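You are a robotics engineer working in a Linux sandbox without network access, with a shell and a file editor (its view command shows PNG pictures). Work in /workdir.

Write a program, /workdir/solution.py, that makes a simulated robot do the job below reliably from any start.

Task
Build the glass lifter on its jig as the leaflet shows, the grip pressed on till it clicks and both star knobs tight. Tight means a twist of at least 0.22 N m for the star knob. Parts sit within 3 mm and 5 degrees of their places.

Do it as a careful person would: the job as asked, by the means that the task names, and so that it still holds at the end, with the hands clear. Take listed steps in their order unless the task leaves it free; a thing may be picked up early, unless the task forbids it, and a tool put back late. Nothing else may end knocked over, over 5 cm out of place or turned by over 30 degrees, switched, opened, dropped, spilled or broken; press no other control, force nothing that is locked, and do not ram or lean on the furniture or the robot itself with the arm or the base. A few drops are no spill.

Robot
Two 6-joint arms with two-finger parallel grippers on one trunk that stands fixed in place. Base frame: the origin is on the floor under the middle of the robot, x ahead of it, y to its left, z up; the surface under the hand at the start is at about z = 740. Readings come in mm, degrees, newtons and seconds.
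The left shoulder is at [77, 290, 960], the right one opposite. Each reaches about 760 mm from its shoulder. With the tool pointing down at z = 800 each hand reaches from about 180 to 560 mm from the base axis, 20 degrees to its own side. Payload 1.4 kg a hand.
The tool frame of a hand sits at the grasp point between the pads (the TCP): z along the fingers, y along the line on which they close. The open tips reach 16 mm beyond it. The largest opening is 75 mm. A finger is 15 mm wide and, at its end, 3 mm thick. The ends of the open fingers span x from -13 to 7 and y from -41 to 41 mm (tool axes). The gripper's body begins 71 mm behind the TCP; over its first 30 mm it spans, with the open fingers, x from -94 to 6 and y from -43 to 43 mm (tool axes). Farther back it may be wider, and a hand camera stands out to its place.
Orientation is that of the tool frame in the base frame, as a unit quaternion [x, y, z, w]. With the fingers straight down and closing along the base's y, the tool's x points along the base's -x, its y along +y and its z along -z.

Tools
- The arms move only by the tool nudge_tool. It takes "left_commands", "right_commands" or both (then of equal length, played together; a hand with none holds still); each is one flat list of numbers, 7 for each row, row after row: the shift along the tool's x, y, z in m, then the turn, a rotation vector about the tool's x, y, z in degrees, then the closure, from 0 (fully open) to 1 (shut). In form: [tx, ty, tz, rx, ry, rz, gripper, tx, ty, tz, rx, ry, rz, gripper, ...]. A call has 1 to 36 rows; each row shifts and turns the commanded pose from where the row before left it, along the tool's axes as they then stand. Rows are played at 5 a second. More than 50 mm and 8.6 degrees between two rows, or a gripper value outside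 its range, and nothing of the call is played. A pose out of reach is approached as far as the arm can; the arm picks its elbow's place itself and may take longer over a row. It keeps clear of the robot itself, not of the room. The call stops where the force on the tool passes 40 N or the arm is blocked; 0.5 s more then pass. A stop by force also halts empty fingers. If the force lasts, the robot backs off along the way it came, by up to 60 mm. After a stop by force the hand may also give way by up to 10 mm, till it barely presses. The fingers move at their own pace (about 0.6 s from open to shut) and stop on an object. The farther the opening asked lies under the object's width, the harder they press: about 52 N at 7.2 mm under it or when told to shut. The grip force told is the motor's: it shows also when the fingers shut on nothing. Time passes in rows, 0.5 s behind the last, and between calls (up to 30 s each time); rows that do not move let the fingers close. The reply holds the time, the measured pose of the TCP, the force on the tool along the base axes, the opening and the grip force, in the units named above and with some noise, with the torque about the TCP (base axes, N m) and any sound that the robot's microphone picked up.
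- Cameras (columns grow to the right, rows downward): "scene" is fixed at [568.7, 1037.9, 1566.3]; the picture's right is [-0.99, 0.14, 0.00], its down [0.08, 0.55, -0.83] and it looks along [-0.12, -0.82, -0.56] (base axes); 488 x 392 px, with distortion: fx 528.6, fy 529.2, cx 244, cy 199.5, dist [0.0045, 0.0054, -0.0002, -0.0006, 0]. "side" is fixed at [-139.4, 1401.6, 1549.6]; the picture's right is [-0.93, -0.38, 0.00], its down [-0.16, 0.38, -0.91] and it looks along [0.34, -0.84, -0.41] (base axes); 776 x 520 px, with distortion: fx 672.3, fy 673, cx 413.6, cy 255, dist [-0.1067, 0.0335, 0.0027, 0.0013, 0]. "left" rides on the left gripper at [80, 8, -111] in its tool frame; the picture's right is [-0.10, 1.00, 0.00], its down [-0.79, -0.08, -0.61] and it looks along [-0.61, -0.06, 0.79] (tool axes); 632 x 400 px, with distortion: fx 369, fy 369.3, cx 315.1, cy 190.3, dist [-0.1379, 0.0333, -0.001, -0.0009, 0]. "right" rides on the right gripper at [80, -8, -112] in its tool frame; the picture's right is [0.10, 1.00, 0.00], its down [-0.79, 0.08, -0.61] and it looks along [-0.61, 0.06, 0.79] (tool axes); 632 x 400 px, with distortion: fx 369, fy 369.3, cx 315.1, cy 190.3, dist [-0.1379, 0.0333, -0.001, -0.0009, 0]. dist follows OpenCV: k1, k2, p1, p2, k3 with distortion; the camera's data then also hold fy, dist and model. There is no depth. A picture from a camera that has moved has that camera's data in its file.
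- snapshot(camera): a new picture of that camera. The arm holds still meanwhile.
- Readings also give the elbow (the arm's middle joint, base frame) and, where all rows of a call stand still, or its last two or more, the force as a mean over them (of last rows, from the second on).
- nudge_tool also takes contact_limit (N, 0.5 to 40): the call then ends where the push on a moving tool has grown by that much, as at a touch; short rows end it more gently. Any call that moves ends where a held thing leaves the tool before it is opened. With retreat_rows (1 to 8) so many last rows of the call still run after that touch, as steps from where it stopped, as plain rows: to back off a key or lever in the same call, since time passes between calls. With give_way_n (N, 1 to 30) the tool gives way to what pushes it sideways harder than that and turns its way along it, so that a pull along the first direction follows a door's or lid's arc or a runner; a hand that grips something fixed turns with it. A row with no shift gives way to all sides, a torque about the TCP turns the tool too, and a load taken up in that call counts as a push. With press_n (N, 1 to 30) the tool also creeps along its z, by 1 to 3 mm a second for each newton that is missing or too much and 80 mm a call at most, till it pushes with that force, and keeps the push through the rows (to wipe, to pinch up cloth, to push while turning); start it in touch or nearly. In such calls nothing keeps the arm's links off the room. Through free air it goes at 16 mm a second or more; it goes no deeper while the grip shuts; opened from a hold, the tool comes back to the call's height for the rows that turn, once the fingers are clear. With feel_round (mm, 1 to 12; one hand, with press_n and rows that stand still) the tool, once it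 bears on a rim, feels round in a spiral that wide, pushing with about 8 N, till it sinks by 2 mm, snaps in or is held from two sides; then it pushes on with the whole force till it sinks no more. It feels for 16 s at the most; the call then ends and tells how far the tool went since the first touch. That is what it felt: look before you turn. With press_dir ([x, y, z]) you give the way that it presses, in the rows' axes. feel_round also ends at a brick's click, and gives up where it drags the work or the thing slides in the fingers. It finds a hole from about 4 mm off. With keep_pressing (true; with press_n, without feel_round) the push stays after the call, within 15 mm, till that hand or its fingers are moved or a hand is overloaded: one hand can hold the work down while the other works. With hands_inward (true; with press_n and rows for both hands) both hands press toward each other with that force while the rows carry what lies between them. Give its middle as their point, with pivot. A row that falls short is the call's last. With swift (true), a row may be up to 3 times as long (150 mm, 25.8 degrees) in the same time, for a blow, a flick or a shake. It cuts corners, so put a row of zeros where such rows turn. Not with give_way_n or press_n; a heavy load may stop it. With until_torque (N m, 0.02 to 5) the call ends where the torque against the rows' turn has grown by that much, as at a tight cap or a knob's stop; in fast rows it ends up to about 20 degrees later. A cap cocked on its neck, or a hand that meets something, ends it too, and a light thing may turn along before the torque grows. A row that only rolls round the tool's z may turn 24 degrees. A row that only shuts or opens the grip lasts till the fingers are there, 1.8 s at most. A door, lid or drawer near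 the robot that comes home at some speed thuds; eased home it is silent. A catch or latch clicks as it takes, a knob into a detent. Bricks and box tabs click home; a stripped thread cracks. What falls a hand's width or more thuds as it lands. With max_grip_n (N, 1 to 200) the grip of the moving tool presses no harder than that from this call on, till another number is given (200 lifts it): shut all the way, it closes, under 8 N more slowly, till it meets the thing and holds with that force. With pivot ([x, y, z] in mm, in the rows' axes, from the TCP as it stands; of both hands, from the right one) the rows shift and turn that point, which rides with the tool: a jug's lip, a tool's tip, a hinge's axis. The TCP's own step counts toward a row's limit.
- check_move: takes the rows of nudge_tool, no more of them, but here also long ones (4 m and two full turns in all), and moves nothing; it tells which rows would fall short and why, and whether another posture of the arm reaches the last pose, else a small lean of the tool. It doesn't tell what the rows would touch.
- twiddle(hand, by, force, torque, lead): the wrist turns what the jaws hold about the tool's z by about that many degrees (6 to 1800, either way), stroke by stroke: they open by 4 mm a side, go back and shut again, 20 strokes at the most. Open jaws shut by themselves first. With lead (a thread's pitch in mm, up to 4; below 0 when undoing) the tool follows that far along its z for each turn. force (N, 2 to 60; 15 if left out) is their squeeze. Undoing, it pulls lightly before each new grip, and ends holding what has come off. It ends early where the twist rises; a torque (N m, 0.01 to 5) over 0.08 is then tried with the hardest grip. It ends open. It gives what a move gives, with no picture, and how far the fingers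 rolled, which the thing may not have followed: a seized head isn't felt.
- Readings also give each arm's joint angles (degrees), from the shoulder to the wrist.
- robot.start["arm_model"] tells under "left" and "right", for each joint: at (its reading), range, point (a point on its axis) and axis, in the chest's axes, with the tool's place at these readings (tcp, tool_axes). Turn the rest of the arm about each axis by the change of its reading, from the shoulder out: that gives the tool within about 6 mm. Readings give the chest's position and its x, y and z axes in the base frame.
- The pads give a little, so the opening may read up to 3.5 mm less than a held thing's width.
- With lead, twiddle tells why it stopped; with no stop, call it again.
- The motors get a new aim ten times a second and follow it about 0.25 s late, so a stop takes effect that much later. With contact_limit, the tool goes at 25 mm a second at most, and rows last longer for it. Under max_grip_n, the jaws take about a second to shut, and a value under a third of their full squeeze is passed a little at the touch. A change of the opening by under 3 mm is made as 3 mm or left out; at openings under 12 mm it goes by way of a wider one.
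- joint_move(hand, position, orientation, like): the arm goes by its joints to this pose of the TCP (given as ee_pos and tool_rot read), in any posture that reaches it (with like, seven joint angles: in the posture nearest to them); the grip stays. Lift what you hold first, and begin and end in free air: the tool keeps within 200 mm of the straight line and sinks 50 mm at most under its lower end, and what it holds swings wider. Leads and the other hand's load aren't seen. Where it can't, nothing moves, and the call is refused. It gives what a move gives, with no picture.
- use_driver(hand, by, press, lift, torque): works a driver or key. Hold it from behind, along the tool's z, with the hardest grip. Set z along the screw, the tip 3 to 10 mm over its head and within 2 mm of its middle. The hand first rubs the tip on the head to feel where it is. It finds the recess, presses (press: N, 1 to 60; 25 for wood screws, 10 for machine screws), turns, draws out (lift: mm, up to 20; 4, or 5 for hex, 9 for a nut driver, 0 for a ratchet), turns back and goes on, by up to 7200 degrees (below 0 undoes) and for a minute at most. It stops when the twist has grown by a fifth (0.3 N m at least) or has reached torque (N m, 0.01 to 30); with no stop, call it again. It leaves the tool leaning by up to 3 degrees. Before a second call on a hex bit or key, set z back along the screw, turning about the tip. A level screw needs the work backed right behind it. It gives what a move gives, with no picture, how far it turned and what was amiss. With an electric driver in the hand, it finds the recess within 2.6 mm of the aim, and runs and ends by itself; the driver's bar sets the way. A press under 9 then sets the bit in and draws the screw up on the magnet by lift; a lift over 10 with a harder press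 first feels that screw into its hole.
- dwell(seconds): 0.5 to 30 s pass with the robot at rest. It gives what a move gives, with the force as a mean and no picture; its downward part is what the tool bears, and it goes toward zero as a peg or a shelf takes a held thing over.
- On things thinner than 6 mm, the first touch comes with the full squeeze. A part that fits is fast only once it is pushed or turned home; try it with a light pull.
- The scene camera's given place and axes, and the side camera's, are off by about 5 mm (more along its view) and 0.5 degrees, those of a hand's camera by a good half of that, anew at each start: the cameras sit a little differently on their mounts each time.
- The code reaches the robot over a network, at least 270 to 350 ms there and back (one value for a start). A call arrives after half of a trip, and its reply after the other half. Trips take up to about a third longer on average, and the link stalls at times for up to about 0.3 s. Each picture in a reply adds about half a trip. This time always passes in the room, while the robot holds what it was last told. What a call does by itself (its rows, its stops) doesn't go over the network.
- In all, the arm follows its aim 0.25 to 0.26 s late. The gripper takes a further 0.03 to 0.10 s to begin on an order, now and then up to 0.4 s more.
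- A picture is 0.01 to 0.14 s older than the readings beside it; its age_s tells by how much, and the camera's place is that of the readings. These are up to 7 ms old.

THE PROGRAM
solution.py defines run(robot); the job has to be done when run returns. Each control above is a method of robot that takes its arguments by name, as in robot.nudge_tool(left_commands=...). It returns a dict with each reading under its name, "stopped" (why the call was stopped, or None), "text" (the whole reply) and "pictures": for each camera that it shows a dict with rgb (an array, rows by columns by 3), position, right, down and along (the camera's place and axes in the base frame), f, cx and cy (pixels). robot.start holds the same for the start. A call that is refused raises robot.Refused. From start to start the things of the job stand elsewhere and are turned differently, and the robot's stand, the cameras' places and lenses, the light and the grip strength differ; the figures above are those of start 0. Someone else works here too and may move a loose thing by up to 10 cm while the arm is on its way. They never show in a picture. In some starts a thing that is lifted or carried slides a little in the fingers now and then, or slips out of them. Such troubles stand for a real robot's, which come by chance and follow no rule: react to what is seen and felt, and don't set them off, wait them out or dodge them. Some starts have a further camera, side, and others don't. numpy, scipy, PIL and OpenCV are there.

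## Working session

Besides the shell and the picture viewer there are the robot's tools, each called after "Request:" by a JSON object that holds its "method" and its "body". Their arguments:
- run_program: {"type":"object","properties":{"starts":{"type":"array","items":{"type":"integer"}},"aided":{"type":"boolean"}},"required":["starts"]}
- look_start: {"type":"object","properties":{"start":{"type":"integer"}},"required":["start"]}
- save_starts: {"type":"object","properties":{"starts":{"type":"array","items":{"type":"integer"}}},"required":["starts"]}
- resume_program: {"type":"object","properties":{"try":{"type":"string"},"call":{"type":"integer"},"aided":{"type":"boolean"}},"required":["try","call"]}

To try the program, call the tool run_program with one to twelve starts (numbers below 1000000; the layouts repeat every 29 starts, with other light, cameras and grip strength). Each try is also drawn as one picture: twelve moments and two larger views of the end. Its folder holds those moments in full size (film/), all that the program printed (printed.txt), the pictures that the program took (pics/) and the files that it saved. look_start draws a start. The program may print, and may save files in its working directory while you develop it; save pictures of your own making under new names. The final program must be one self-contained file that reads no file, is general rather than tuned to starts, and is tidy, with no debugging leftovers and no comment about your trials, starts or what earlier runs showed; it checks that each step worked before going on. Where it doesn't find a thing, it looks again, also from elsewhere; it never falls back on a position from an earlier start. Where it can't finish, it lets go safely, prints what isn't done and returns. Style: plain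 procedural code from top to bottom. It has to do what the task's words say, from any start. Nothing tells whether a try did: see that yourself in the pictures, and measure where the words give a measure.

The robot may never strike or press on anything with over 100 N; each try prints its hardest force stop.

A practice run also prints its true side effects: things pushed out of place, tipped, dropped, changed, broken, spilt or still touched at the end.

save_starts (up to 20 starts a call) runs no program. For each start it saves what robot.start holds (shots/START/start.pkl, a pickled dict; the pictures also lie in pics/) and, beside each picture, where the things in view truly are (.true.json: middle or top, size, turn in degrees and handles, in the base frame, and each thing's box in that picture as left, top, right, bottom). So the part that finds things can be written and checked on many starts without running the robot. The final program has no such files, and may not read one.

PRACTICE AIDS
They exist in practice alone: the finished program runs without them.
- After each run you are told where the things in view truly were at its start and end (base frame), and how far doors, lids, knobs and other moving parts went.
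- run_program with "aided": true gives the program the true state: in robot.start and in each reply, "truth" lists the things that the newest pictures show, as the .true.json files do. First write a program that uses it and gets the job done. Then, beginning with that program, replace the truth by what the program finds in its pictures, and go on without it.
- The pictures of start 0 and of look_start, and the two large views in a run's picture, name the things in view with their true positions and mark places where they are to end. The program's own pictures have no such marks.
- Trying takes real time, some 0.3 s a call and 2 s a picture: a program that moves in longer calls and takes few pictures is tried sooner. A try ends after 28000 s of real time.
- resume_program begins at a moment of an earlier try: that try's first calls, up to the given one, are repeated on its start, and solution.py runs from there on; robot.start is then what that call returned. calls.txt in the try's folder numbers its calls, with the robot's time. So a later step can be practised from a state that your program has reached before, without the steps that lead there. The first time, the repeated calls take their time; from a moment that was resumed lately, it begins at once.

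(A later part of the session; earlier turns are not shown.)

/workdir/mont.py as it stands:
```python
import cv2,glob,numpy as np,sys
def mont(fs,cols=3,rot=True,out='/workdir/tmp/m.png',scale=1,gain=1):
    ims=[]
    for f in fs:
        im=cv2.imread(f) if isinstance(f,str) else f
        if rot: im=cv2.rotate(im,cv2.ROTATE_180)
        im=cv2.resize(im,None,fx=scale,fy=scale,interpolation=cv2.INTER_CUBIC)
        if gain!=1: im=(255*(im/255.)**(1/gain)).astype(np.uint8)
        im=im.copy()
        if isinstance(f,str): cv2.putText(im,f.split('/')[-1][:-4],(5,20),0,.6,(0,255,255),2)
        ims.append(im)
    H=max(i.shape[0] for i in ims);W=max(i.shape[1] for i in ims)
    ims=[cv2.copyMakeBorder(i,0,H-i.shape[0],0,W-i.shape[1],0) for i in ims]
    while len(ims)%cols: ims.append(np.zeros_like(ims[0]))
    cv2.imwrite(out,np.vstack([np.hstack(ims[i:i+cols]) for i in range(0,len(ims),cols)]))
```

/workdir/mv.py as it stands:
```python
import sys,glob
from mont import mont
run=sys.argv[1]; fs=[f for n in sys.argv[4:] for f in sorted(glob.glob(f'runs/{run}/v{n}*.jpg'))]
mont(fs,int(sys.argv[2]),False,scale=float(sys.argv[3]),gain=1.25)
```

```bash
cd /workdir && cp -r src src_023 && cat lg.sh && grep -v -E "follow miss|pulse|route" runs/023_start47/log.txt | cut -c1-170 | tail -50
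```

```text
#!/bin/bash
# lg.sh run from to pattern
awk -v a=$2 -v b=$3 '$1>=a && $1<=b' runs/$1/log.txt | grep -E "${4:-.}" | grep -v "follow miss\|pulse\|checkpoint" | sed 's/np.float64//g; s/  */ /g; s/\[ /[/g' | cut -c1-${5:-130}
 52  172.7 right held pad 11.4 [-0.96  0.2   0.37  0.13 -0.08  0.18] 0.97 127
 52  172.7 right best turn 0.2
 54  177.8 right held pad 11.4 [ 0.02 -0.03 -0.01  0.03 -0.03 -0.06] 0.94 126
 54  177.8 right jig [ 0.06 -1.65  0.37  0.06  0.   -0.16] 0.99 109
 54  177.8 right bring 0 [ -0.76   0.98 -21.22  -0.24   0.54   0.14]
 57  183.2 right held pad 11.4 [ 0.02  0.01 -0.05  0.07 -0.02  0.02] 0.93 126
 57  183.2 right jig [ 0.62 -1.12  1.35  0.22 -0.13 -0.06] 0.96 128
 57  183.2 right bring 1 [-0.17  1.01 -1.77  0.16  0.19  0.01]
 60  186.6 right held pad 11.4 [ 0.01  0.01 -0.01  0.05 -0.01  0.02] 0.92 124
 60  186.6 right jig [-0.25 -1.28  0.51  0.14  0.09 -0.07] 1.0 134
 60  186.6 right bring 2 [ 0.14 -1.07 -1.74 -0.48  0.04 -0.36]
 62  188.5 right held pad 11.4 [ 0.02  0.   -0.02  0.04 -0.    0.09] 0.93 127
 62  188.5 right jig [ 0.49 -0.55  0.48  0.23 -0.17  0.12] 0.98 128
 62  188.5 right bring 3 [-0.17  0.8  -1.9   0.2   0.2   0.07]
 63  192.2 right insert [-0.81 -0.47 -0.17 -0.21  0.22  0.02] [0.6, -0.4, -0.9]
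 64  194.8 right insert [-0.33  1.25 -0.33  0.12  0.02  0.08] [0.9, 0.2, -1.4]
 65  199.3 right insert [-0.93  0.54 -0.68  0.02  0.05  0.16] [-0.9, 0.2, 0.4]
 66  201.1 right pressed [-1.29  0.5  -0.58  0.    0.13  0.16] [-1.3, -0.1, 1.7]
 69  206.7 right jig [ 1.05 -0.82 -0.36  0.33 -0.03  0.1 ] 0.98 184
 69  206.7 pad placed [ 0.4  0.8  0.9  0.3 -0.   0. ] 0.79 151
 69  206.7 checkpoint pad0
 69  206.7 plan pad 1 2.05 left 23.0 False
 72  217.4 left look pad [-1.69  0.17  2.19  0.27 -0.05 -0.27] 0.92 142
 74  220.9 left look pad [  0.55   1.37   2.85  -0.04  -0.53 179.48] 0.89 147
 74  220.9 plan pad 1 1.53 left 23.0 False
 76  227.1 left look pad [ -2.07   1.89  -2.74   0.15  -0.68 179.64] 0.91 157
 76  227.1 plan pad 1 2.05 left 23.0 False
 78  233.2 left look pad [  -3.65    0.86    1.95   -0.03    0.54 -178.45] 0.83 146
 78  233.2 plan pad 1 1.52 left 23.0 False
 80  239.4 left look pad [ -3.43   1.32  -1.76  -0.03  -0.81 178.62] 0.89 148
 80  239.4 plan pad 1 2.06 left 23.0 False
 82  245.6 left look pad [-3.55  1.6   1.65  0.52  0.02  0.03] 0.92 148
 84  249.2 left look pad [ -1.32   2.32   2.52   0.16  -0.95 177.69] 0.94 153
 84  249.2 plan pad 1 1.53 left 23.0 False
 86  255.5 left look pad [  -1.81    2.08   -2.68   -0.06    0.86 -177.46] 0.94 156
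 86  255.5 plan pad 1 2.06 left 23.0 False
 88  262.0 left look pad [-3.76  1.36  1.81  0.5   0.12  0.24] 0.9 140
 90  265.5 left look pad [ -2.58   1.84   2.56   0.04  -0.87 179.32] 0.94 153
 90  265.5 plan pad 1 1.53 left 23.0 False
 92  271.4 left look pad [  -1.78    2.1    -2.39   -0.19    0.92 -179.34] 0.94 156
 92  271.4 plan pad 1 2.06 left 23.0 False
 94  277.6 left look pad [-3.07  1.51  1.79  0.53  0.09  0.31] 0.93 145
 96  281.1 left look pad [ -0.92   2.24   2.53   0.21  -0.86 178.28] 0.92 147
 96  281.1 plan pad 1 1.53 left 23.0 False
 98  287.3 left look pad [  -2.47    1.73   -2.41   -0.17    0.92 -178.68] 0.92 158
 98  287.3 plan pad 1 2.06 left 23.0 False
100  293.7 left look pad [  -5.46    0.37    1.62   -0.02    0.79 -178.13] 0.84 145
100  293.7 plan pad 1 1.52 left 23.0 False
102  300.0 left look pad [ -5.16   0.18  -1.79  -0.02  -0.53 178.13] 0.92 154
103  305.4 ## time 305.4
```

```bash
cd /workdir && grep -v -E "follow miss|pulse|route" runs/023_start59/log.txt | grep -n -A70 "tight0" | cut -c1-150 | tail -60
```

```text
377:471 1241.1 checkpoint tight0
378-471 1241.1 plan knob 1 0.5 left 0.0 False
379-474 1254.8 left look knob [ 1.83  2.83  1.63  0.12 -0.09 -0.49] 0.85 122
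380-476 1258.3 left look knob [ 1.29 -1.12  1.57  0.14  0.17 -0.47] 0.85 119
381-483 1272.0 left closed 40.3 error [-0.05 -0.04 -0.32 -0.18 -0.13 -0.03] after [-0.04  0.05 -0.08 -0.21 -0.12 -0.03]
382-485 1274.8 left held knob 40.3 [-2.42 -0.07  2.62 -0.08 -1.14 -0.45] 0.87 90
383-485 1274.8 left best turn 0.19
384-487 1283.1 left held knob 40.3 [-0.   -0.02  0.    0.01  0.02  0.01] 0.97 103
385-487 1283.1 left jig [ 0.83 -1.4  -0.98  1.14 -0.68  0.59] 0.64 367
386-487 1283.1 left work [-0.72 -0.27 -0.07 -0.01  0.   -0.34] 0.59 233
387-487 1283.1 left bring 0 [ -0.34  -2.88 -19.35   0.38   1.4   -0.56]
388-490 1289.6 left held knob 40.3 [ 0.01  0.01 -0.    0.    0.01  0.01] 0.97 103
389-490 1289.6 left jig [ 1.5  -2.76  0.54  0.54 -0.12  0.55] 0.69 334
390-490 1289.6 left work [-1.63 -1.47  0.08 -0.   -0.01  0.12] 0.51 192
391-490 1289.6 left bring 1 [ 0.3  -0.13 -1.03 -0.45 -0.63  0.37]
392-491 1294.1 left insert [ 0.09 -0.95 -3.1  -0.08  0.01 -0.05] [-1.5, 1.3, 2.2]
393-492 1295.9 left pressed [-0.24 -1.2  -2.97 -0.06  0.04 -0.1 ] [0.1, 0.0, 2.4]
394-495 1301.5 left jig [-1.02 -0.06 -0.93  1.13 -0.43  0.17] 0.65 403
395-495 1301.5 left work [-1.01 -0.42 -0.05 -0.01 -0.02 -0.24] 0.59 264
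396-495 1301.5 knob placed [ 5.9 -1.8  0.2 -0.2  0.4 -3.6] 0.14 25
397-495 1301.5 plan knob 1 0.38 left 0.0 False
398-497 1306.5 recheck failed knob 0.22 35
399-497 1306.5 left look knob [-98.35  23.1  -58.41   0.47  -0.21  -6.13] 0.61 90
400-497 1306.5 plan knob 1 0.54 left 0.0 False
401-499 1313.8 recheck failed knob 0.4 66
402-501 1321.3 plan knob 1 0.49 left 0.0 False
403-503 1328.8 recheck failed knob 0.44 71
404-505 1336.1 plan knob 1 0.48 left 0.0 False
405-507 1343.5 recheck failed knob 0.45 68
406-509 1351.3 plan knob 1 0.43 left 0.0 False
407-511 1358.5 recheck failed knob 0.39 64
408-513 1366.0 plan knob 1 0.51 left 0.0 False
409-515 1373.6 recheck failed knob 0.52 73
410-517 1381.0 plan knob 1 0.41 left 0.0 False
411-519 1388.5 recheck failed knob 0.48 74
412-521 1395.3 plan knob 1 0.41 left 0.0 False
413-523 1402.3 recheck failed knob 0.43 70
414-525 1409.2 plan knob 1 0.54 left 0.0 False
415-527 1416.2 recheck failed knob 0.5 71
416-529 1423.6 plan knob 1 0.49 left 0.0 False
417-531 1431.2 recheck failed knob 0.46 76
418-533 1438.1 plan knob 1 0.48 left 0.0 False
419-535 1445.9 recheck failed knob 0.47 79
420-538 1460.7 ## time 1460.7
```

```bash
cd /workdir && python mv.py 023_start47 2 0.75 v072 v074 v076 v082 && echo ok
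```

```text
Traceback (most recent call last):
  File "/workdir/mv.py", line 4, in <module>
    mont(fs,int(sys.argv[2]),False,scale=float(sys.argv[3]),gain=1.25)
    ~~~~^^^^^^^^^^^^^^^^^^^^^^^^^^^^^^^^^^^^^^^^^^^^^^^^^^^^^^^^^^^^^^
  File "/workdir/mont.py", line 12, in mont
    H=max(i.shape[0] for i in ims);W=max(i.shape[1] for i in ims)
ValueError: max() iterable argument is empty
```

View /workdir/tmp/m.png

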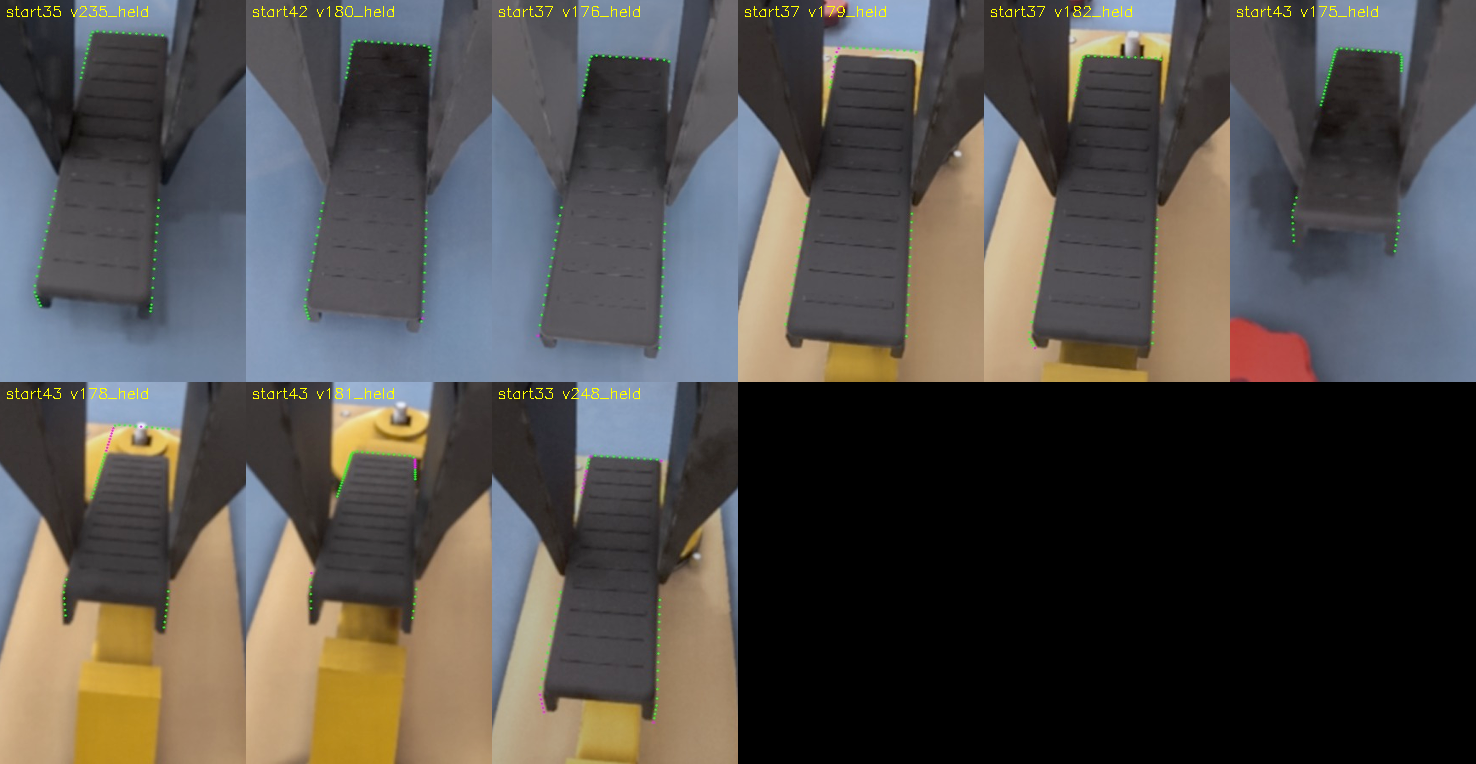

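```bash
cd /workdir && cat mv.py crop.py; ls runs/023_start47 | head -50 | tr '\n' ' '
```

```text
import sys,glob
from mont import mont
run=sys.argv[1]; fs=[f for n in sys.argv[4:] for f in sorted(glob.glob(f'runs/{run}/v{n}*.jpg'))]
mont(fs,int(sys.argv[2]),False,scale=float(sys.argv[3]),gain=1.25)
import sys,glob,cv2
from mont import mont
# crop.py cols scale x0 y0 x1 y1 run:prefix ...
cols,scale,x0,y0,x1,y1=int(sys.argv[1]),float(sys.argv[2]),*map(int,sys.argv[3:7]); ims=[]
for a in sys.argv[7:]:
    run,ps=a.split(':')
    for n in ps.split(','):
        for f in sorted(glob.glob(f'runs/{run}/v{n}*.jpg')):
            im=cv2.resize(cv2.imread(f)[y0:y1,x0:x1],None,fx=scale,fy=scale,interpolation=cv2.INTER_CUBIC); cv2.putText(im,run[4:]+' '+f.split('/')[-1][:-4],(5,16),0,.5,(0,255,255),1); ims.append(im)
mont(ims,cols,False,gain=1.25)
calls.pkl calls.txt cp_gather.pkl cp_pad0.pkl cp_survey.pkl film film.png kept.pkl log.txt pics printed.txt solution.py v032_look_grip.jpg v040_raked.jpg v042_look_grip.jpg v042_recheck.jpg v044_look_pad.jpg v046_look_pad.jpg v052_held.jpg v054_held.jpg v054_jig.jpg v057_held.jpg v057_jig.jpg v060_held.jpg v060_jig.jpg v062_held.jpg v062_jig.jpg v069_jig.jpg v069_placed.jpg v072_look_pad.jpg v074_look_pad.jpg v076_look_pad.jpg v078_look_pad.jpg v080_look_pad.jpg v082_look_pad.jpg v084_look_pad.jpg v086_look_pad.jpg v088_look_pad.jpg v090_look_pad.jpg v092_look_pad.jpg v094_look_pad.jpg v096_look_pad.jpg v098_look_pad.jpg v100_look_pad.jpg v102_look_pad.jpg 
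```

```bash
cd /workdir && rm -f tmp/m.png; python mv.py 023_start47 2 0.8 072 074 076 082 && echo ok
```

```text
ok
```

View /workdir/tmp/m.png

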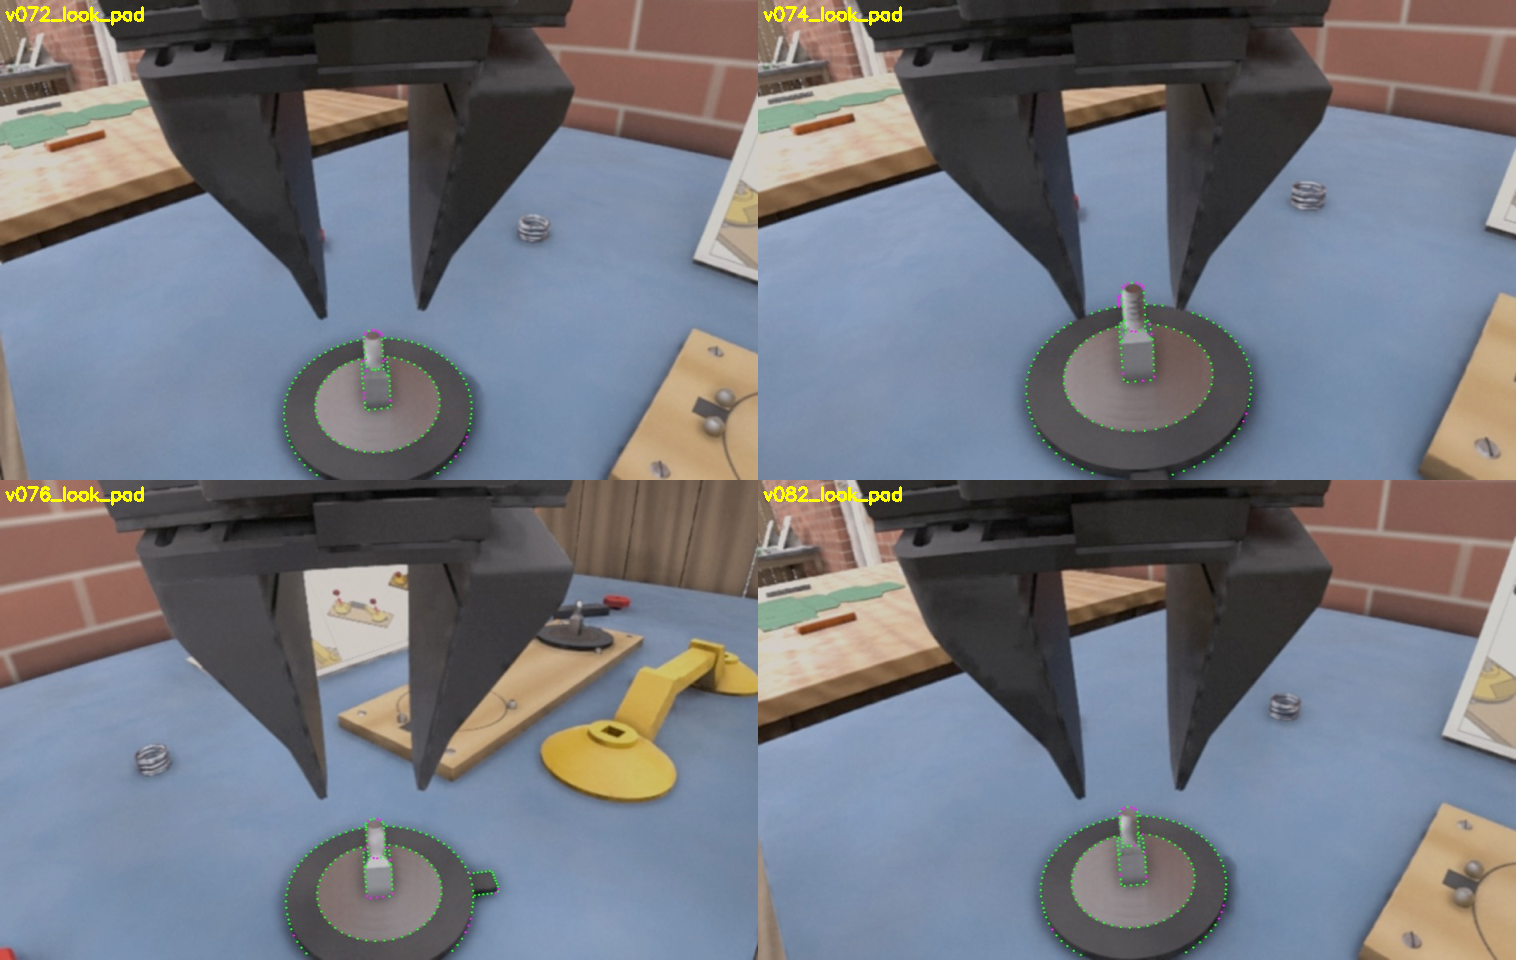

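```bash
cd /workdir && rm -f tmp/m.png; python mv.py 023_start59 2 0.8 487_jig 490_jig 495_placed 497_look 499_recheck 501_search && echo ok
```

```text
ok
```

View /workdir/tmp/m.png

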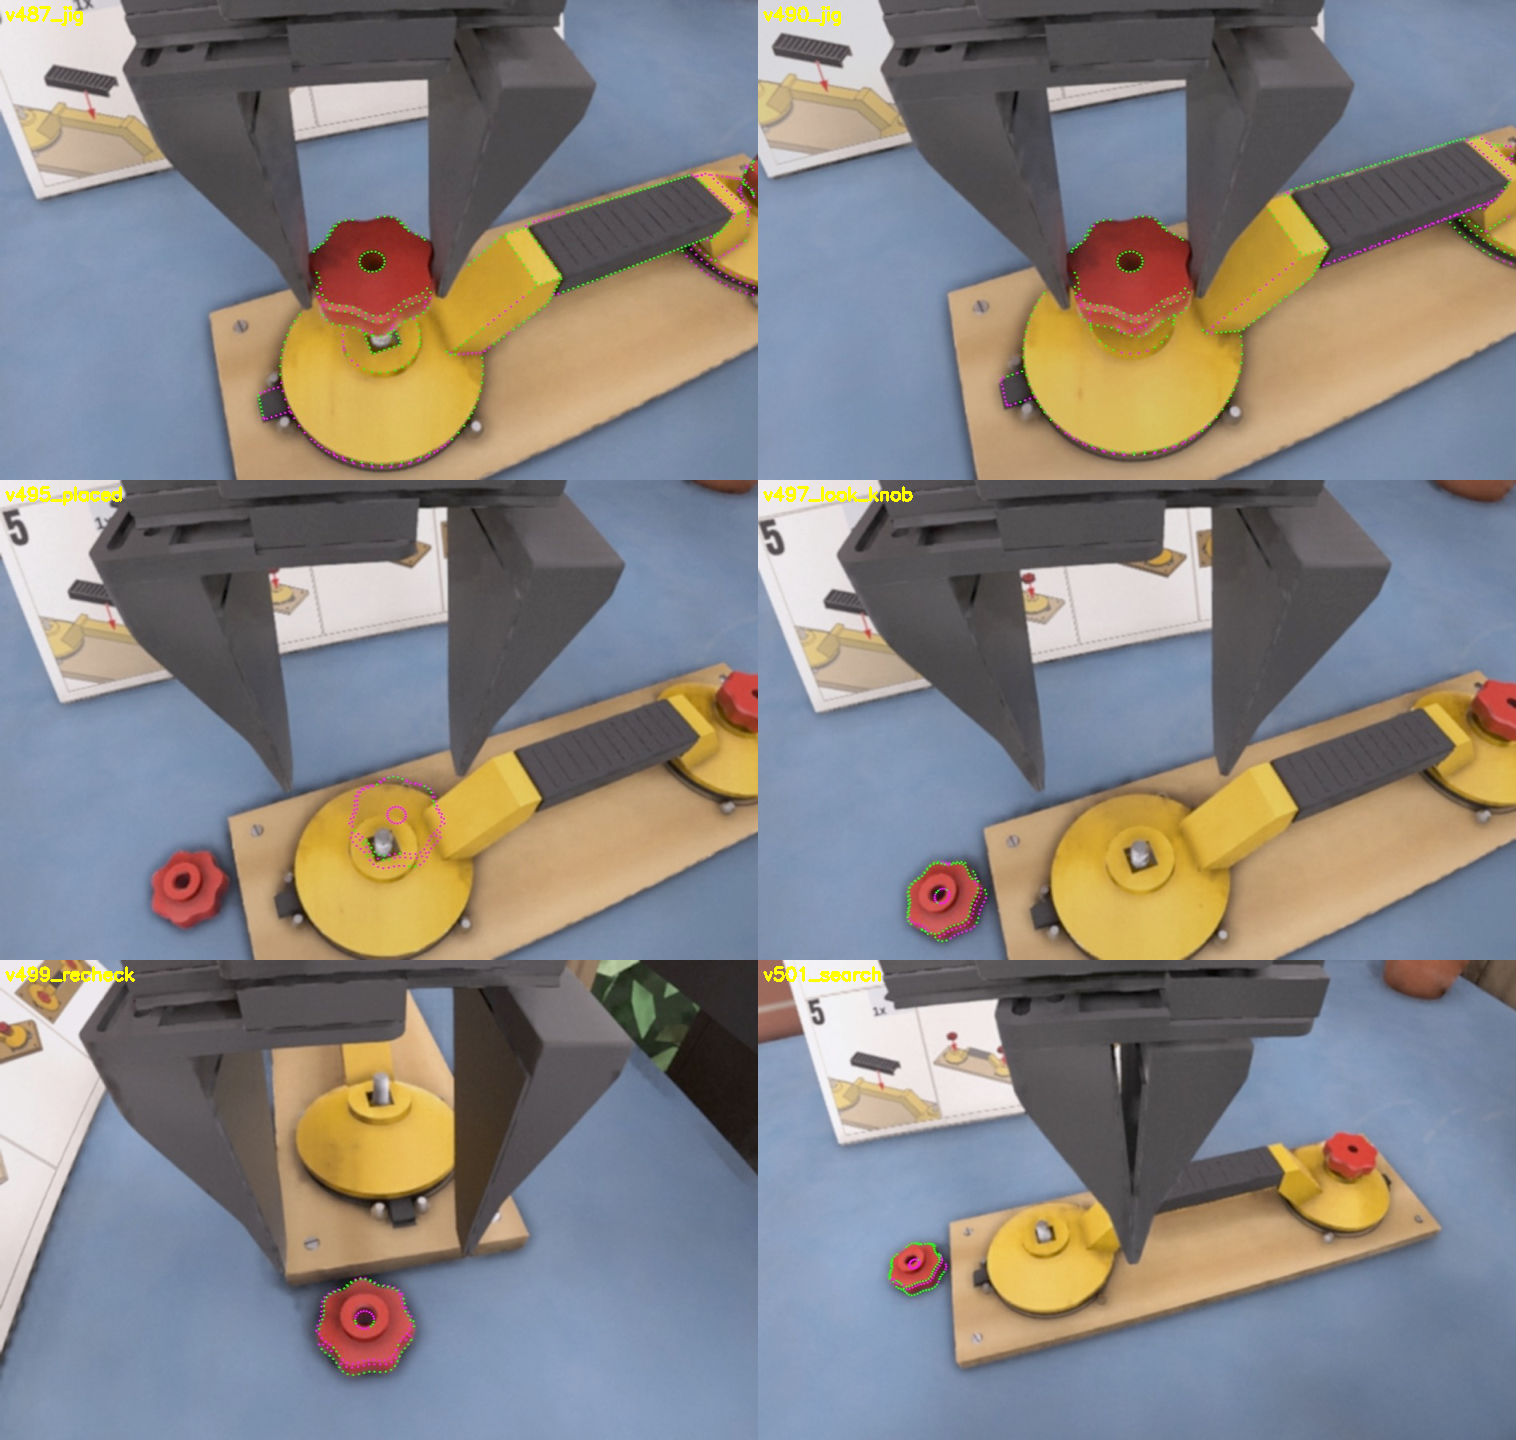

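```bash
cd /workdir && for d in runs/023_start*; do echo == $d; grep -E "look knob|closed (39|4[01])|held knob|pressed|knob placed|## slip" $d/log.txt | awk '/look knob/{f=1} f' | sed 's/np.float64//g; s/  */ /g; s/\[ /[/g' | awk '{ if ($0 ~ /held knob/) { if (p !~ /held knob/) print } else if ($0 ~ /pressed|placed/) print; p=$0}' | tail -9 | cut -c1-90; done 2>&1 | head -90; rm -f tmp/m.png; python crop.py 3 2.2 350 220 600 470 023_start59:476_look,485_held,490_held 023_start38:4??_held | head
```

```text
== runs/023_start29
402 1062.0 left held knob 39.8 [-1.15 -0.07 1.47 0.47 -0.25 0.29] 0.99 101
411 1082.4 left pressed [0.52 -0.79 -3.16 -0.23 -0.24 -0.03] [0.4, -0.7, 1.3]
414 1087.8 left held knob 39.8 [-0.02 0.01 0.01 0. 0.03 0.02] 0.97 101
423 1105.6 left pressed [-0.02 -0.49 -5.47 0.18 0.02 0.39] [-0.1, 0.0, 1.4]
426 1110.6 left held knob 39.8 [-0.02 0.01 0.01 0.01 0.03 0.02] 0.98 102
431 1122.9 left pressed [0.32 -0.72 -4.64 0. -0.39 -0.08] [-0.2, -0.2, 2.3]
434 1128.2 left held knob 39.8 [-0.03 0.01 0.01 -0. 0.02 0.02] 0.99 103
443 1147.0 left pressed [-0.44 -1.41 -0.56 -0.27 0.08 0.01] [-0.5, 0.7, 0.9]
446 1152.6 knob placed [-1.5 0.1 -0.4 -0.4 -1. -2.2] 0.88 113
== runs/023_start31
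235 601.7 left held knob 40.5 [-0.28 -0.2 0.48 -0.77 -0.37 -0.02] 0.89 102
248 628.0 left pressed [-0.67 -0.68 -0.8 -0.02 0.06 -0.26] [-1.8, 0.1, 0.5]
251 633.6 knob placed [-0.7 0. 1. 0.2 -0.3 22.1] 0.88 120
372 1023.2 right held knob 40.2 [-0.18 0.11 1.92 -0.77 0.37 -0.74] 0.88 94
382 1044.4 right pressed [-5.29 2.08 -4.43 -0.04 0.76 0.44] [-2.2, 1.2, 0.8]
385 1049.7 right held knob 40.2 [0.02 0.01 -0.02 -0. -0.05 0. ] 0.88 92
390 1061.4 right pressed [-0.76 -0.46 -2.71 -0.24 0.16 0.66] [-0.3, 0.8, 0.0]
393 1066.9 knob placed [-0.3 0.2 0.3 -0.7 0.9 -18.7] 0.85 120
== runs/023_start33
646 1481.0 right held knob 39.9 [-0.01 0.02 -0. -0. 0.02 0.01] 0.88 92
651 1493.0 right pressed [-0.4 -1.96 -5.04 -0.18 0.03 -0.11] [1.7, -0.2, 1.1]
654 1498.2 right held knob 39.9 [-0.01 -0.03 -0.01 -0.01 0.01 0.02] 0.87 91
661 1512.6 right pressed [0.91 -0.88 -5.22 -0.2 -0.56 0.03] [-0.5, -0.2, 2.7]
680 1552.2 right held knob 40.0 [-0.98 0.04 2.08 -1.04 -0.94 0.78] 0.89 94
691 1574.5 right pressed [2.27 -0.83 -5.42 -0.14 -0.67 -0.04] [-1.0, -0.4, 1.1]
694 1579.4 right held knob 40.0 [-0.03 0.02 -0.01 -0.02 -0. 0. ] 0.88 93
701 1594.1 right pressed [-1.04 0.95 1.39 -0.01 -0.05 0.22] [2.3, 0.4, 2.2]
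704 1599.7 knob placed [0.4 -0.1 -0. -0.8 0.1 4.2] 0.78 111
== runs/023_start36
== runs/023_start38
203 522.2 left held knob 39.9 [-0.72 -0.21 0.77 -0.03 -0.48 0.07] 0.94 96
213 543.7 left pressed [0.72 -0.24 -0.86 0.21 -0.22 -0.15] [-0.6, 0.0, 1.7]
216 549.2 knob placed [-0.1 0.4 0.8 -0.3 1.3 12.5] 0.79 110
338 918.1 right held knob 39.5 [2.23 0.23 3.06 -0.38 -0.73 0.04] 0.92 105
354 950.2 right pressed [-0.86 0.65 1.49 0.11 0.52 -0.02] [0.6, 0.9, 0.4]
357 955.8 knob placed [0.5 0.1 1.1 0.4 1.9 -0.5] 0.85 122
== runs/023_start41
261 653.7 left held knob 39.6 [1.25 -0.16 1.4 0.09 -0.15 0.31] 0.89 90
273 684.1 left pressed [-0.46 -0.58 -0.58 0.01 -0.16 -0.09] [0.4, 0.6, 2.2]
276 689.6 knob placed [-0.3 -0.1 0.2 -0.4 -0.9 9.2] 0.82 114
398 1058.9 right held knob 40.3 [-0.46 0.22 -0.19 -0.27 0.2 -0.02] 0.95 106
414 1088.3 right pressed [-0.5 -0.22 -0.8 0.1 -0.49 -0.16] [-0.6, 0.5, 2.6]
417 1093.7 knob placed [-0.4 0.1 0.7 0.1 -0. -23.3] 0.93 124
== runs/023_start44
213 531.2 right held knob 40.0 [0.02 0.15 1.66 0.35 0.17 -0.19] 0.86 84
222 550.3 right pressed [1.09 0.21 -2.35 -0.25 -0.08 0.05] [1.0, 0.3, 1.6]
225 555.7 knob placed [0.1 -0.6 2.4 0.1 1.2 -23.8] 0.83 118
349 922.9 left held knob 40.3 [-1.33 -0.03 0.73 0.22 -0.12 0.23] 0.95 93
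358 942.8 left pressed [0.05 -1.2 -2.1 -0.26 -0.15 -0.03] [1.5, -1.3, 1.5]
361 948.2 knob placed [0.3 -1.1 2.7 0.3 0.6 -3. ] 0.89 116
== runs/023_start45
== runs/023_start46
219 585.7 right held knob 39.7 [-1. 0.09 1.05 -0.92 -0.41 1.35] 0.96 95
231 609.8 right pressed [1.04 0.07 -1.99 -0.31 -0.45 0.43] [0.5, -0.4, 2.2]
234 615.3 knob placed [-0.5 -0.8 2.1 0.5 1.1 -9. ] 0.91 122
357 999.1 left held knob 39.9 [0.19 -0.08 -0.2 -0.28 0.11 0.91] 0.91 98
371 1034.7 left held knob 39.7 [-1.39 -0.17 1.13 0.16 -0.79 0.1 ] 0.93 92
378 1055.3 left pressed [-0.69 -0.15 1.76 -0.16 -0.11 -0.03] [-0.6, 0.2, 1.0]
381 1060.8 knob placed [0.8 0.2 0.6 -0.3 -0. -16.2] 0.85 120
== runs/023_start47
== runs/023_start48
221 590.0 left held knob 40.4 [-1.77 0. 1.3 0.15 -0.27 -0.18] 0.92 97
231 612.5 left pressed [0.93 -1.01 -0.39 -0.08 -0.64 0.05] [-0.1, 0.3, 0.6]
234 618.1 knob placed [-0.9 0.7 1.1 -0. 0.3 12.6] 0.89 112
473 1197.6 right held knob 40.4 [-1.1 0.12 -0.22 -0.18 0.09 -0.28] 0.95 103
488 1236.7 right held knob 39.7 [-1.03 0.18 0.98 -0.07 -0.75 0.18] 0.89 89
501 1265.5 right pressed [0.04 0.47 0.27 0.1 0.06 -0.17] [1.4, 0.7, 0.7]
504 1271.1 knob placed [-0.9 -0.4 0.7 -0.2 -1.2 -12.8] 0.82 115
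== runs/023_start59
351 861.3 right held knob 40.0 [-1.41 0.18 1.24 -0.04 -1.08 0.13] 0.92 91
363 886.3 right pressed [-0.46 -1.33 -0.53 0.08 0.05 -0.04] [0.5, -0.2, 1.0]
366 891.8 knob placed [0.1 0. -0.1 -0.3 0.5 -8.6] 0.87 124
485 1274.8 left held knob 40.3 [-2.42 -0.07 2.62 -0.08 -1.14 -0.45] 0.87 90
492 1295.9 left pressed [-0.24 -1.2 -2.97 -0.06 0.04 -0.1 ] [0.1, 0.0, 2.4]
495 1301.5 knob placed [5.9 -1.8 0.2 -0.2 0.4 -3.6] 0.14 25
```

View /workdir/tmp/m.png

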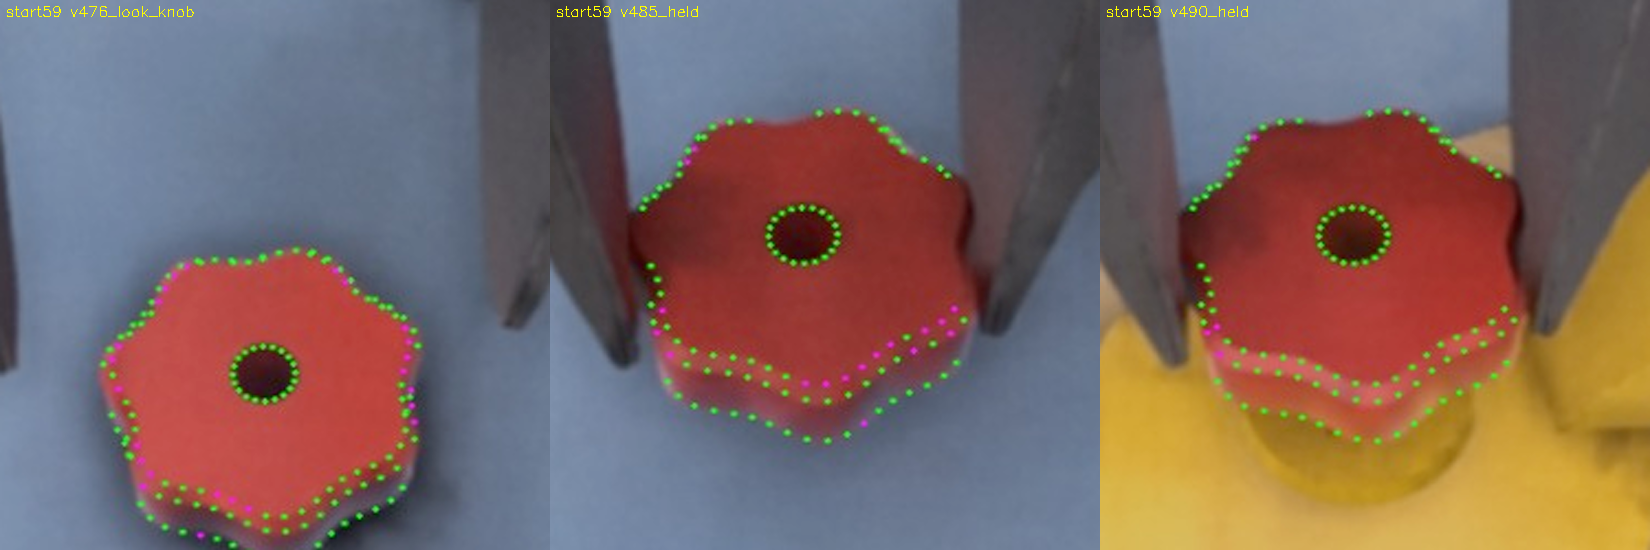

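```bash
cd /workdir && grep -v -E "follow miss|pulse|route" runs/023_start45/log.txt | sed 's/np.float64//g; s/  */ /g; s/\[ /[/g' | cut -c1-130 | grep -v " jig \| held \| bring " | tail -62; ls runs/023_start45 | tail -32 | tr '\n' ' '
```

```text
117 331.0 left pressed [0.46 -3.38 -7.93 -0.97 0.09 -0.22] [-0.2, 0.1, 1.7]
118 335.0 left best turn 2.42
124 346.0 left insert [-1.04 0.28 -3.91 0.09 0.05 0.13] [2.2, -0.3, 2.7]
125 349.2 left insert [-5.41 0.36 -4.62 0.39 0.62 -0.07] [1.5, -1.9, 2.6]
126 357.2 left insert [-1.94 -1.41 -8.56 -0.55 0.58 -0.26] [1.7, 0.1, 1.2]
127 359.1 left pressed [-1.51 -1.7 -8.16 -0.6 0.5 -0.26] [-0.4, -0.3, 2.4]
128 363.2 left best turn 2.06
145 390.1 left insert [-0.09 0.68 -2.63 0.25 0.01 -0.21] [0.1, 0.6, 0.8]
146 393.4 left insert [-5.4 1.72 -4.63 0.36 0.77 -0.18] [2.9, -1.9, 1.8]
147 401.4 left insert [-2.56 2.76 -8.22 0.01 0.93 0.06] [-2.2, 1.5, 1.5]
148 403.3 left pressed [-3.69 3.55 -9.25 0.15 1.13 0.07] [0.8, -0.7, 0.6]
149 407.4 left best turn 20.94
182 459.2 left insert [-7.35 4.21 -4.81 0.63 1.6 0.15] [0.0, 0.7, -1.5]
183 462.6 left insert [-19.63 12.58 -3.51 3.01 4.26 -0.06] [-6.8, 4.8, 3.6]
185 472.2 left insert [-15.42 9.91 -8.5 1.42 3.38 0.79] [3.5, -2.3, 2.2]
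186 474.1 left pressed [-16.53 10.67 -8.49 1.58 3.62 0.79] [-2.4, 1.6, -0.1]
187 479.0 left best turn 21.24
220 530.3 left insert [-0.03 0.26 -1.71 -0.08 0.15 -0.21] [0.0, 0.1, 0.1]
221 534.3 left insert [-15.01 10.56 -2.63 2.18 3.25 -0.82] [-0.7, -1.1, 1.4]
223 544.5 left insert [-6.59 3.65 -8.14 0.44 2.05 0.52] [-0.5, -0.4, 2.1]
224 546.4 left pressed [-6.83 3.81 -8.13 0.48 2.1 0.52] [-0.1, 0.0, 2.4]
225 551.0 left best turn 21.82
260 623.7 left insert [-35.74 24.3 -3.38 4.6 8.22 0.49] [-0.4, -1.9, 6.3]
261 623.7 reply nudge_tool ['stops so far: 1', 'stopped in row 26 (left hand): the arm was blocked; the commanded pose is now the 
261 629.6 left stopped: stopped in row 26 (left hand): the arm was blocked; the commanded pose is now the measured one
262 629.6 reply joint_move ['stops so far: 1']
262 630.7 left insert [-14.3 1.94 28.29 1.05 3.94 0.44] [3.8, -2.1, -1.6]
263 630.7 reply nudge_tool ['stops so far: 1']
263 635.8 left insert [-24.26 13.37 -8.46 2.18 5.37 1.96] [2.7, -1.4, 0.4]
264 635.8 reply nudge_tool ['stops so far: 1']
264 637.6 left pressed [-24.37 13.45 -7.67 2.3 5.54 1.96] [-3.0, 1.5, 0.9]
265 637.6 reply nudge_tool ['stops so far: 2', 'stopped in row 23 (left hand): the arm was blocked; the commanded pose is now the 
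265 643.0 left stopped: stopped in row 23 (left hand): the arm was blocked; the commanded pose is now the measured one
266 643.0 reply joint_move ['stops so far: 2']
267 644.1 reply nudge_tool ['stops so far: 2']
268 651.5 reply nudge_tool ['stops so far: 2']
269 654.8 reply nudge_tool ['stops so far: 2']
270 656.7 reply nudge_tool ['stops so far: 2']
271 658.7 reply nudge_tool ['stops so far: 2']
272 662.4 recheck failed pad 0.41 70
273 662.4 reply nudge_tool ['stops so far: 2']
275 668.1 reply nudge_tool ['stops so far: 2']
277 674.3 reply nudge_tool ['stops so far: 2']
279 681.5 reply nudge_tool ['stops so far: 2']
280 688.2 reply nudge_tool ['stops so far: 2']
282 693.6 reply nudge_tool ['stops so far: 2']
283 700.0 reply nudge_tool ['stops so far: 2']
285 706.1 reply nudge_tool ['stops so far: 2']
286 713.5 reply nudge_tool ['stops so far: 2']
288 717.6 reply nudge_tool ['stops so far: 2']
290 723.0 reply nudge_tool ['stops so far: 2']
291 729.7 reply nudge_tool ['stops so far: 2']
293 735.7 reply nudge_tool ['stops so far: 2']
294 742.3 reply nudge_tool ['stops so far: 2']
296 746.7 reply nudge_tool ['stops so far: 2']
297 751.8 reply nudge_tool ['stops so far: 2']
299 756.8 reply nudge_tool ['stops so far: 2']
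300 763.3 reply nudge_tool ['stops so far: 2']
302 767.6 reply nudge_tool ['stops so far: 2']
303 776.9 ## carry failed: a pad cannot be found
304 776.9 reply nudge_tool ['stops so far: 2']
304 785.0 ## time 785.0
v192_held.jpg v192_nojig.jpg v199_held.jpg v199_nojig.jpg v206_held.jpg v206_nojig.jpg v213_held.jpg v213_nojig.jpg v227_held.jpg v227_nojig.jpg v230_held.jpg v230_nojig.jpg v237_held.jpg v237_nojig.jpg v244_held.jpg v244_nojig.jpg v251_held.jpg v251_nojig.jpg v272_look_pad.jpg v272_recheck.jpg v274_search.jpg v276_search.jpg v278_search.jpg v281_search.jpg v284_search.jpg v287_search.jpg v289_search.jpg v292_search.jpg v295_search.jpg v298_search.jpg v301_search.jpg v303_search.jpg 
```

```bash
cd /workdir && ./lg.sh 023_start45 85 150 "jig|work|bring|plan|held|closed|look|insert|pressed|turn" 110 | head -70; rm -f tmp/m.png; ls runs/023_start45/v1[0-4]*jig* | tr '\n' ' '; python mv.py 023_start45 3 0.55 105_jig 105_nojig 10[6-9]_*jig 11[0-4]_*jig 128_*jig 131_*jig 149_*jig 272_recheck 274_search
```

```text
 85 251.4 left held pad 11.2 [0.02 0.01 -0.09 -0.07 -0.1 0.01] 0.95 114
 85 251.4 left jig [-1.24 0.15 -2.55 0.07 0.29 -0.27] 0.15 14
 85 251.4 left bring 1 [0.87 -0.45 2.02 0.02 -0.12 0.13]
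 88 255.0 left held pad 11.2 [0.03 -0.02 -0.03 -0.07 0.01 -0.03] 0.94 115
 88 255.0 left jig [-1.91 -1.22 -2.3 -0.08 0.24 -0.24] 0.13 12
 88 255.0 left bring 2 [-0.34 0.33 1.93 0.14 0.13 0.11]
 89 258.2 left insert [1.19 -0.72 -2.4 -0.04 -0.13 0.1 ] [-2.5, 1.9, 1.5]
 90 261.7 left insert [-1.35 -2.35 -4.6 -0.13 -0.07 -0.16] [3.4, -1.1, 2.8]
 91 269.0 left insert [0.74 -4.28 -8.33 -1.42 0.17 -0.21] [0.3, -1.2, 3.2]
 92 270.9 left pressed [1.83 -4.95 -7.76 -1.53 -0. -0.21] [-1.3, 0.4, 1.6]
 93 274.8 left best turn 1.88
 95 276.9 left held pad 11.2 [0.01 0.04 0.03 -0.07 -0. 0.05] 0.91 111
 95 276.9 left jig [-0.5 -3.56 1.07 -0.15 -0.18 -0.3 ] 0.08 7
 95 276.9 left bring 0 [1.12 0.07 -12.49 -0.18 -0.39 0.18]
 98 282.9 left held pad 11.2 [0.01 -0.02 -0.05 -0.03 -0.03 0.04] 0.91 111
 98 282.9 left jig [-0.58 0.67 -1.18 -0.11 0.13 0.13] 0.09 9
 98 282.9 left bring 1 [2.58 -0.71 2.01 -0.25 -0.58 0.18]
101 286.6 left held pad 11.2 [-0.02 -0.03 -0.02 -0.05 -0.02 0. ] 0.93 113
101 286.6 left jig [-1.38 -1.4 -1.39 -0.04 0.13 0.05] 0.13 13
101 286.6 left bring 2 [0.11 -0.51 -0.18 -0.24 0.04 0.48]
102 290.2 left insert [-0.19 0.82 -3.97 0.13 0.01 0.21] [-1.9, 0.7, 0.8]
103 293.4 left insert [-1.5 -2.82 -4.38 -0.37 0.34 -0.19] [-0.6, 2.0, -1.2]
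104 300.3 left insert [-1.74 -2.83 -8.42 -0.94 0.5 -0.1 ] [2.3, -1.6, 4.5]
105 302.2 left pressed [-0.37 -3.74 -7.81 -1.06 0.32 -0.1 ] [-1.2, 1.2, 1.6]
106 306.3 left best turn 1.91
108 308.4 left held pad 11.2 [0. 0.02 0.03 -0.04 -0.08 0.03] 0.93 114
108 308.4 left jig [-3.74 0.23 0.46 -0.02 -0.09 0.29] 0.08 6
108 308.4 left bring 0 [2.02 -0.77 -12.64 -0.21 -0.61 0.18]
111 314.0 left held pad 11.2 [0.01 -0.03 -0.03 -0.02 -0.07 0.01] 0.91 110
111 314.0 left jig [-0.24 -0.14 -1.13 -0.08 0.07 0.03] 0.14 13
111 314.0 left bring 1 [1.01 -0.39 -0.13 0.06 -0.13 0.1 ]
113 316.1 left held pad 11.2 [0.03 -0. -0.05 -0.01 -0.01 0.01] 0.92 111
113 316.1 left jig [-0.69 0.3 -2.34 0.01 0.47 -0.41] 0.14 14
113 316.1 left bring 2 [0.33 -0.22 1.49 0.08 -0.09 0.57]
114 319.3 left insert [1.01 -0.3 -3.81 0.08 -0.11 -0.08] [1.6, -1.3, 1.5]
115 322.8 left insert [-1.37 -2.07 -8.11 0.04 0.65 -0.08] [-2.9, 2.7, -0.1]
116 329.1 left insert [-0.38 -2.82 -8.53 -0.88 0.24 -0.22] [0.0, 0.1, 2.6]
117 331.0 left pressed [0.46 -3.38 -7.93 -0.97 0.09 -0.22] [-0.2, 0.1, 1.7]
118 335.0 left best turn 2.42
120 337.1 left held pad 11.2 [-0.03 -0.01 0.12 -0. -0.07 -0. ] 0.91 111
120 337.1 left jig [-1.06 -2.98 0.7 -0.08 -0.17 -0.23] 0.09 7
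120 337.1 left bring 0 [-1.62 -2.13 -20.28 0.15 0.37 -0.21]
123 342.7 left held pad 11.2 [0.04 -0.01 -0.07 -0.04 -0.04 -0.07] 0.96 116
123 342.7 left jig [-0.85 -0.32 -1.2 -0.03 0.27 -0.16] 0.14 14
123 342.7 left bring 1 [0.07 -0.35 1.58 0. -0.13 -0.09]
124 346.0 left insert [-1.04 0.28 -3.91 0.09 0.05 0.13] [2.2, -0.3, 2.7]
125 349.2 left insert [-5.41 0.36 -4.62 0.39 0.62 -0.07] [1.5, -1.9, 2.6]
126 357.2 left insert [-1.94 -1.41 -8.56 -0.55 0.58 -0.26] [1.7, 0.1, 1.2]
127 359.1 left pressed [-1.51 -1.7 -8.16 -0.6 0.5 -0.26] [-0.4, -0.3, 2.4]
128 363.2 left best turn 2.06
130 365.3 left held pad 11.2 [-0.03 0. 0.05 -0.03 0.01 -0.07] 0.89 109
130 365.3 left jig [-3.18 0.45 0.16 0.02 -0.03 -0.16] 0.1 8
130 365.3 left bring 0 [1.09 -1.24 -12.71 -0.35 -0.51 -0.11]
133 370.9 left held pad 11.2 [0.01 0.02 -0.05 -0.02 -0.07 -0.05] 0.94 113
133 370.9 left jig [-2. 0.64 -1.57 -0.19 0.25 -0.24] 0.11 10
133 370.9 left bring 1 [2.45 -2.24 1.61 -0.44 -0.72 -0.05]
140 380.6 left held pad 11.2 [0.03 0. 0.02 0.02 -0.02 -0.02] 0.93 114
140 380.6 left jig [-1.16 1.59 -0.65 -0.17 0.11 0.65] 0.09 8
140 380.6 left bring 2 [-5.66 3.98 -6.82 0.88 0.97 -0.25]
144 386.2 left held pad 11.2 [0. -0.02 -0.04 -0.01 -0.05 -0.14] 0.93 113
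144 386.2 left jig [-0.43 4.38 -0.04 0.12 -0.06 0.27] 0.13 13
144 386.2 left bring 3 [0.24 0.25 -0.19 -0.13 -0.54 -0.25]
145 390.1 left insert [-0.09 0.68 -2.63 0.25 0.01 -0.21] [0.1, 0.6, 0.8]
146 393.4 left insert [-5.4 1.72 -4.63 0.36 0.77 -0.18] [2.9, -1.9, 1.8]
147 401.4 left insert [-2.56 2.76 -8.22 0.01 0.93 0.06] [-2.2, 1.5, 1.5]
148 403.3 left pressed [-3.69 3.55 -9.25 0.15 1.13 0.07] [0.8, -0.7, 0.6]
149 407.4 left best turn 20.94
runs/023_start45/v101_nojig.jpg runs/023_start45/v108_nojig.jpg runs/023_start45/v111_nojig.jpg runs/023_start45/v113_nojig.jpg runs/023_start45/v120_nojig.jpg runs/023_start45/v123_nojig.jpg runs/023_start45/v130_nojig.jpg runs/023_start45/v133_nojig.jpg runs/023_start45/v140_nojig.jpg runs/023_start45/v144_nojig.jpg 
```

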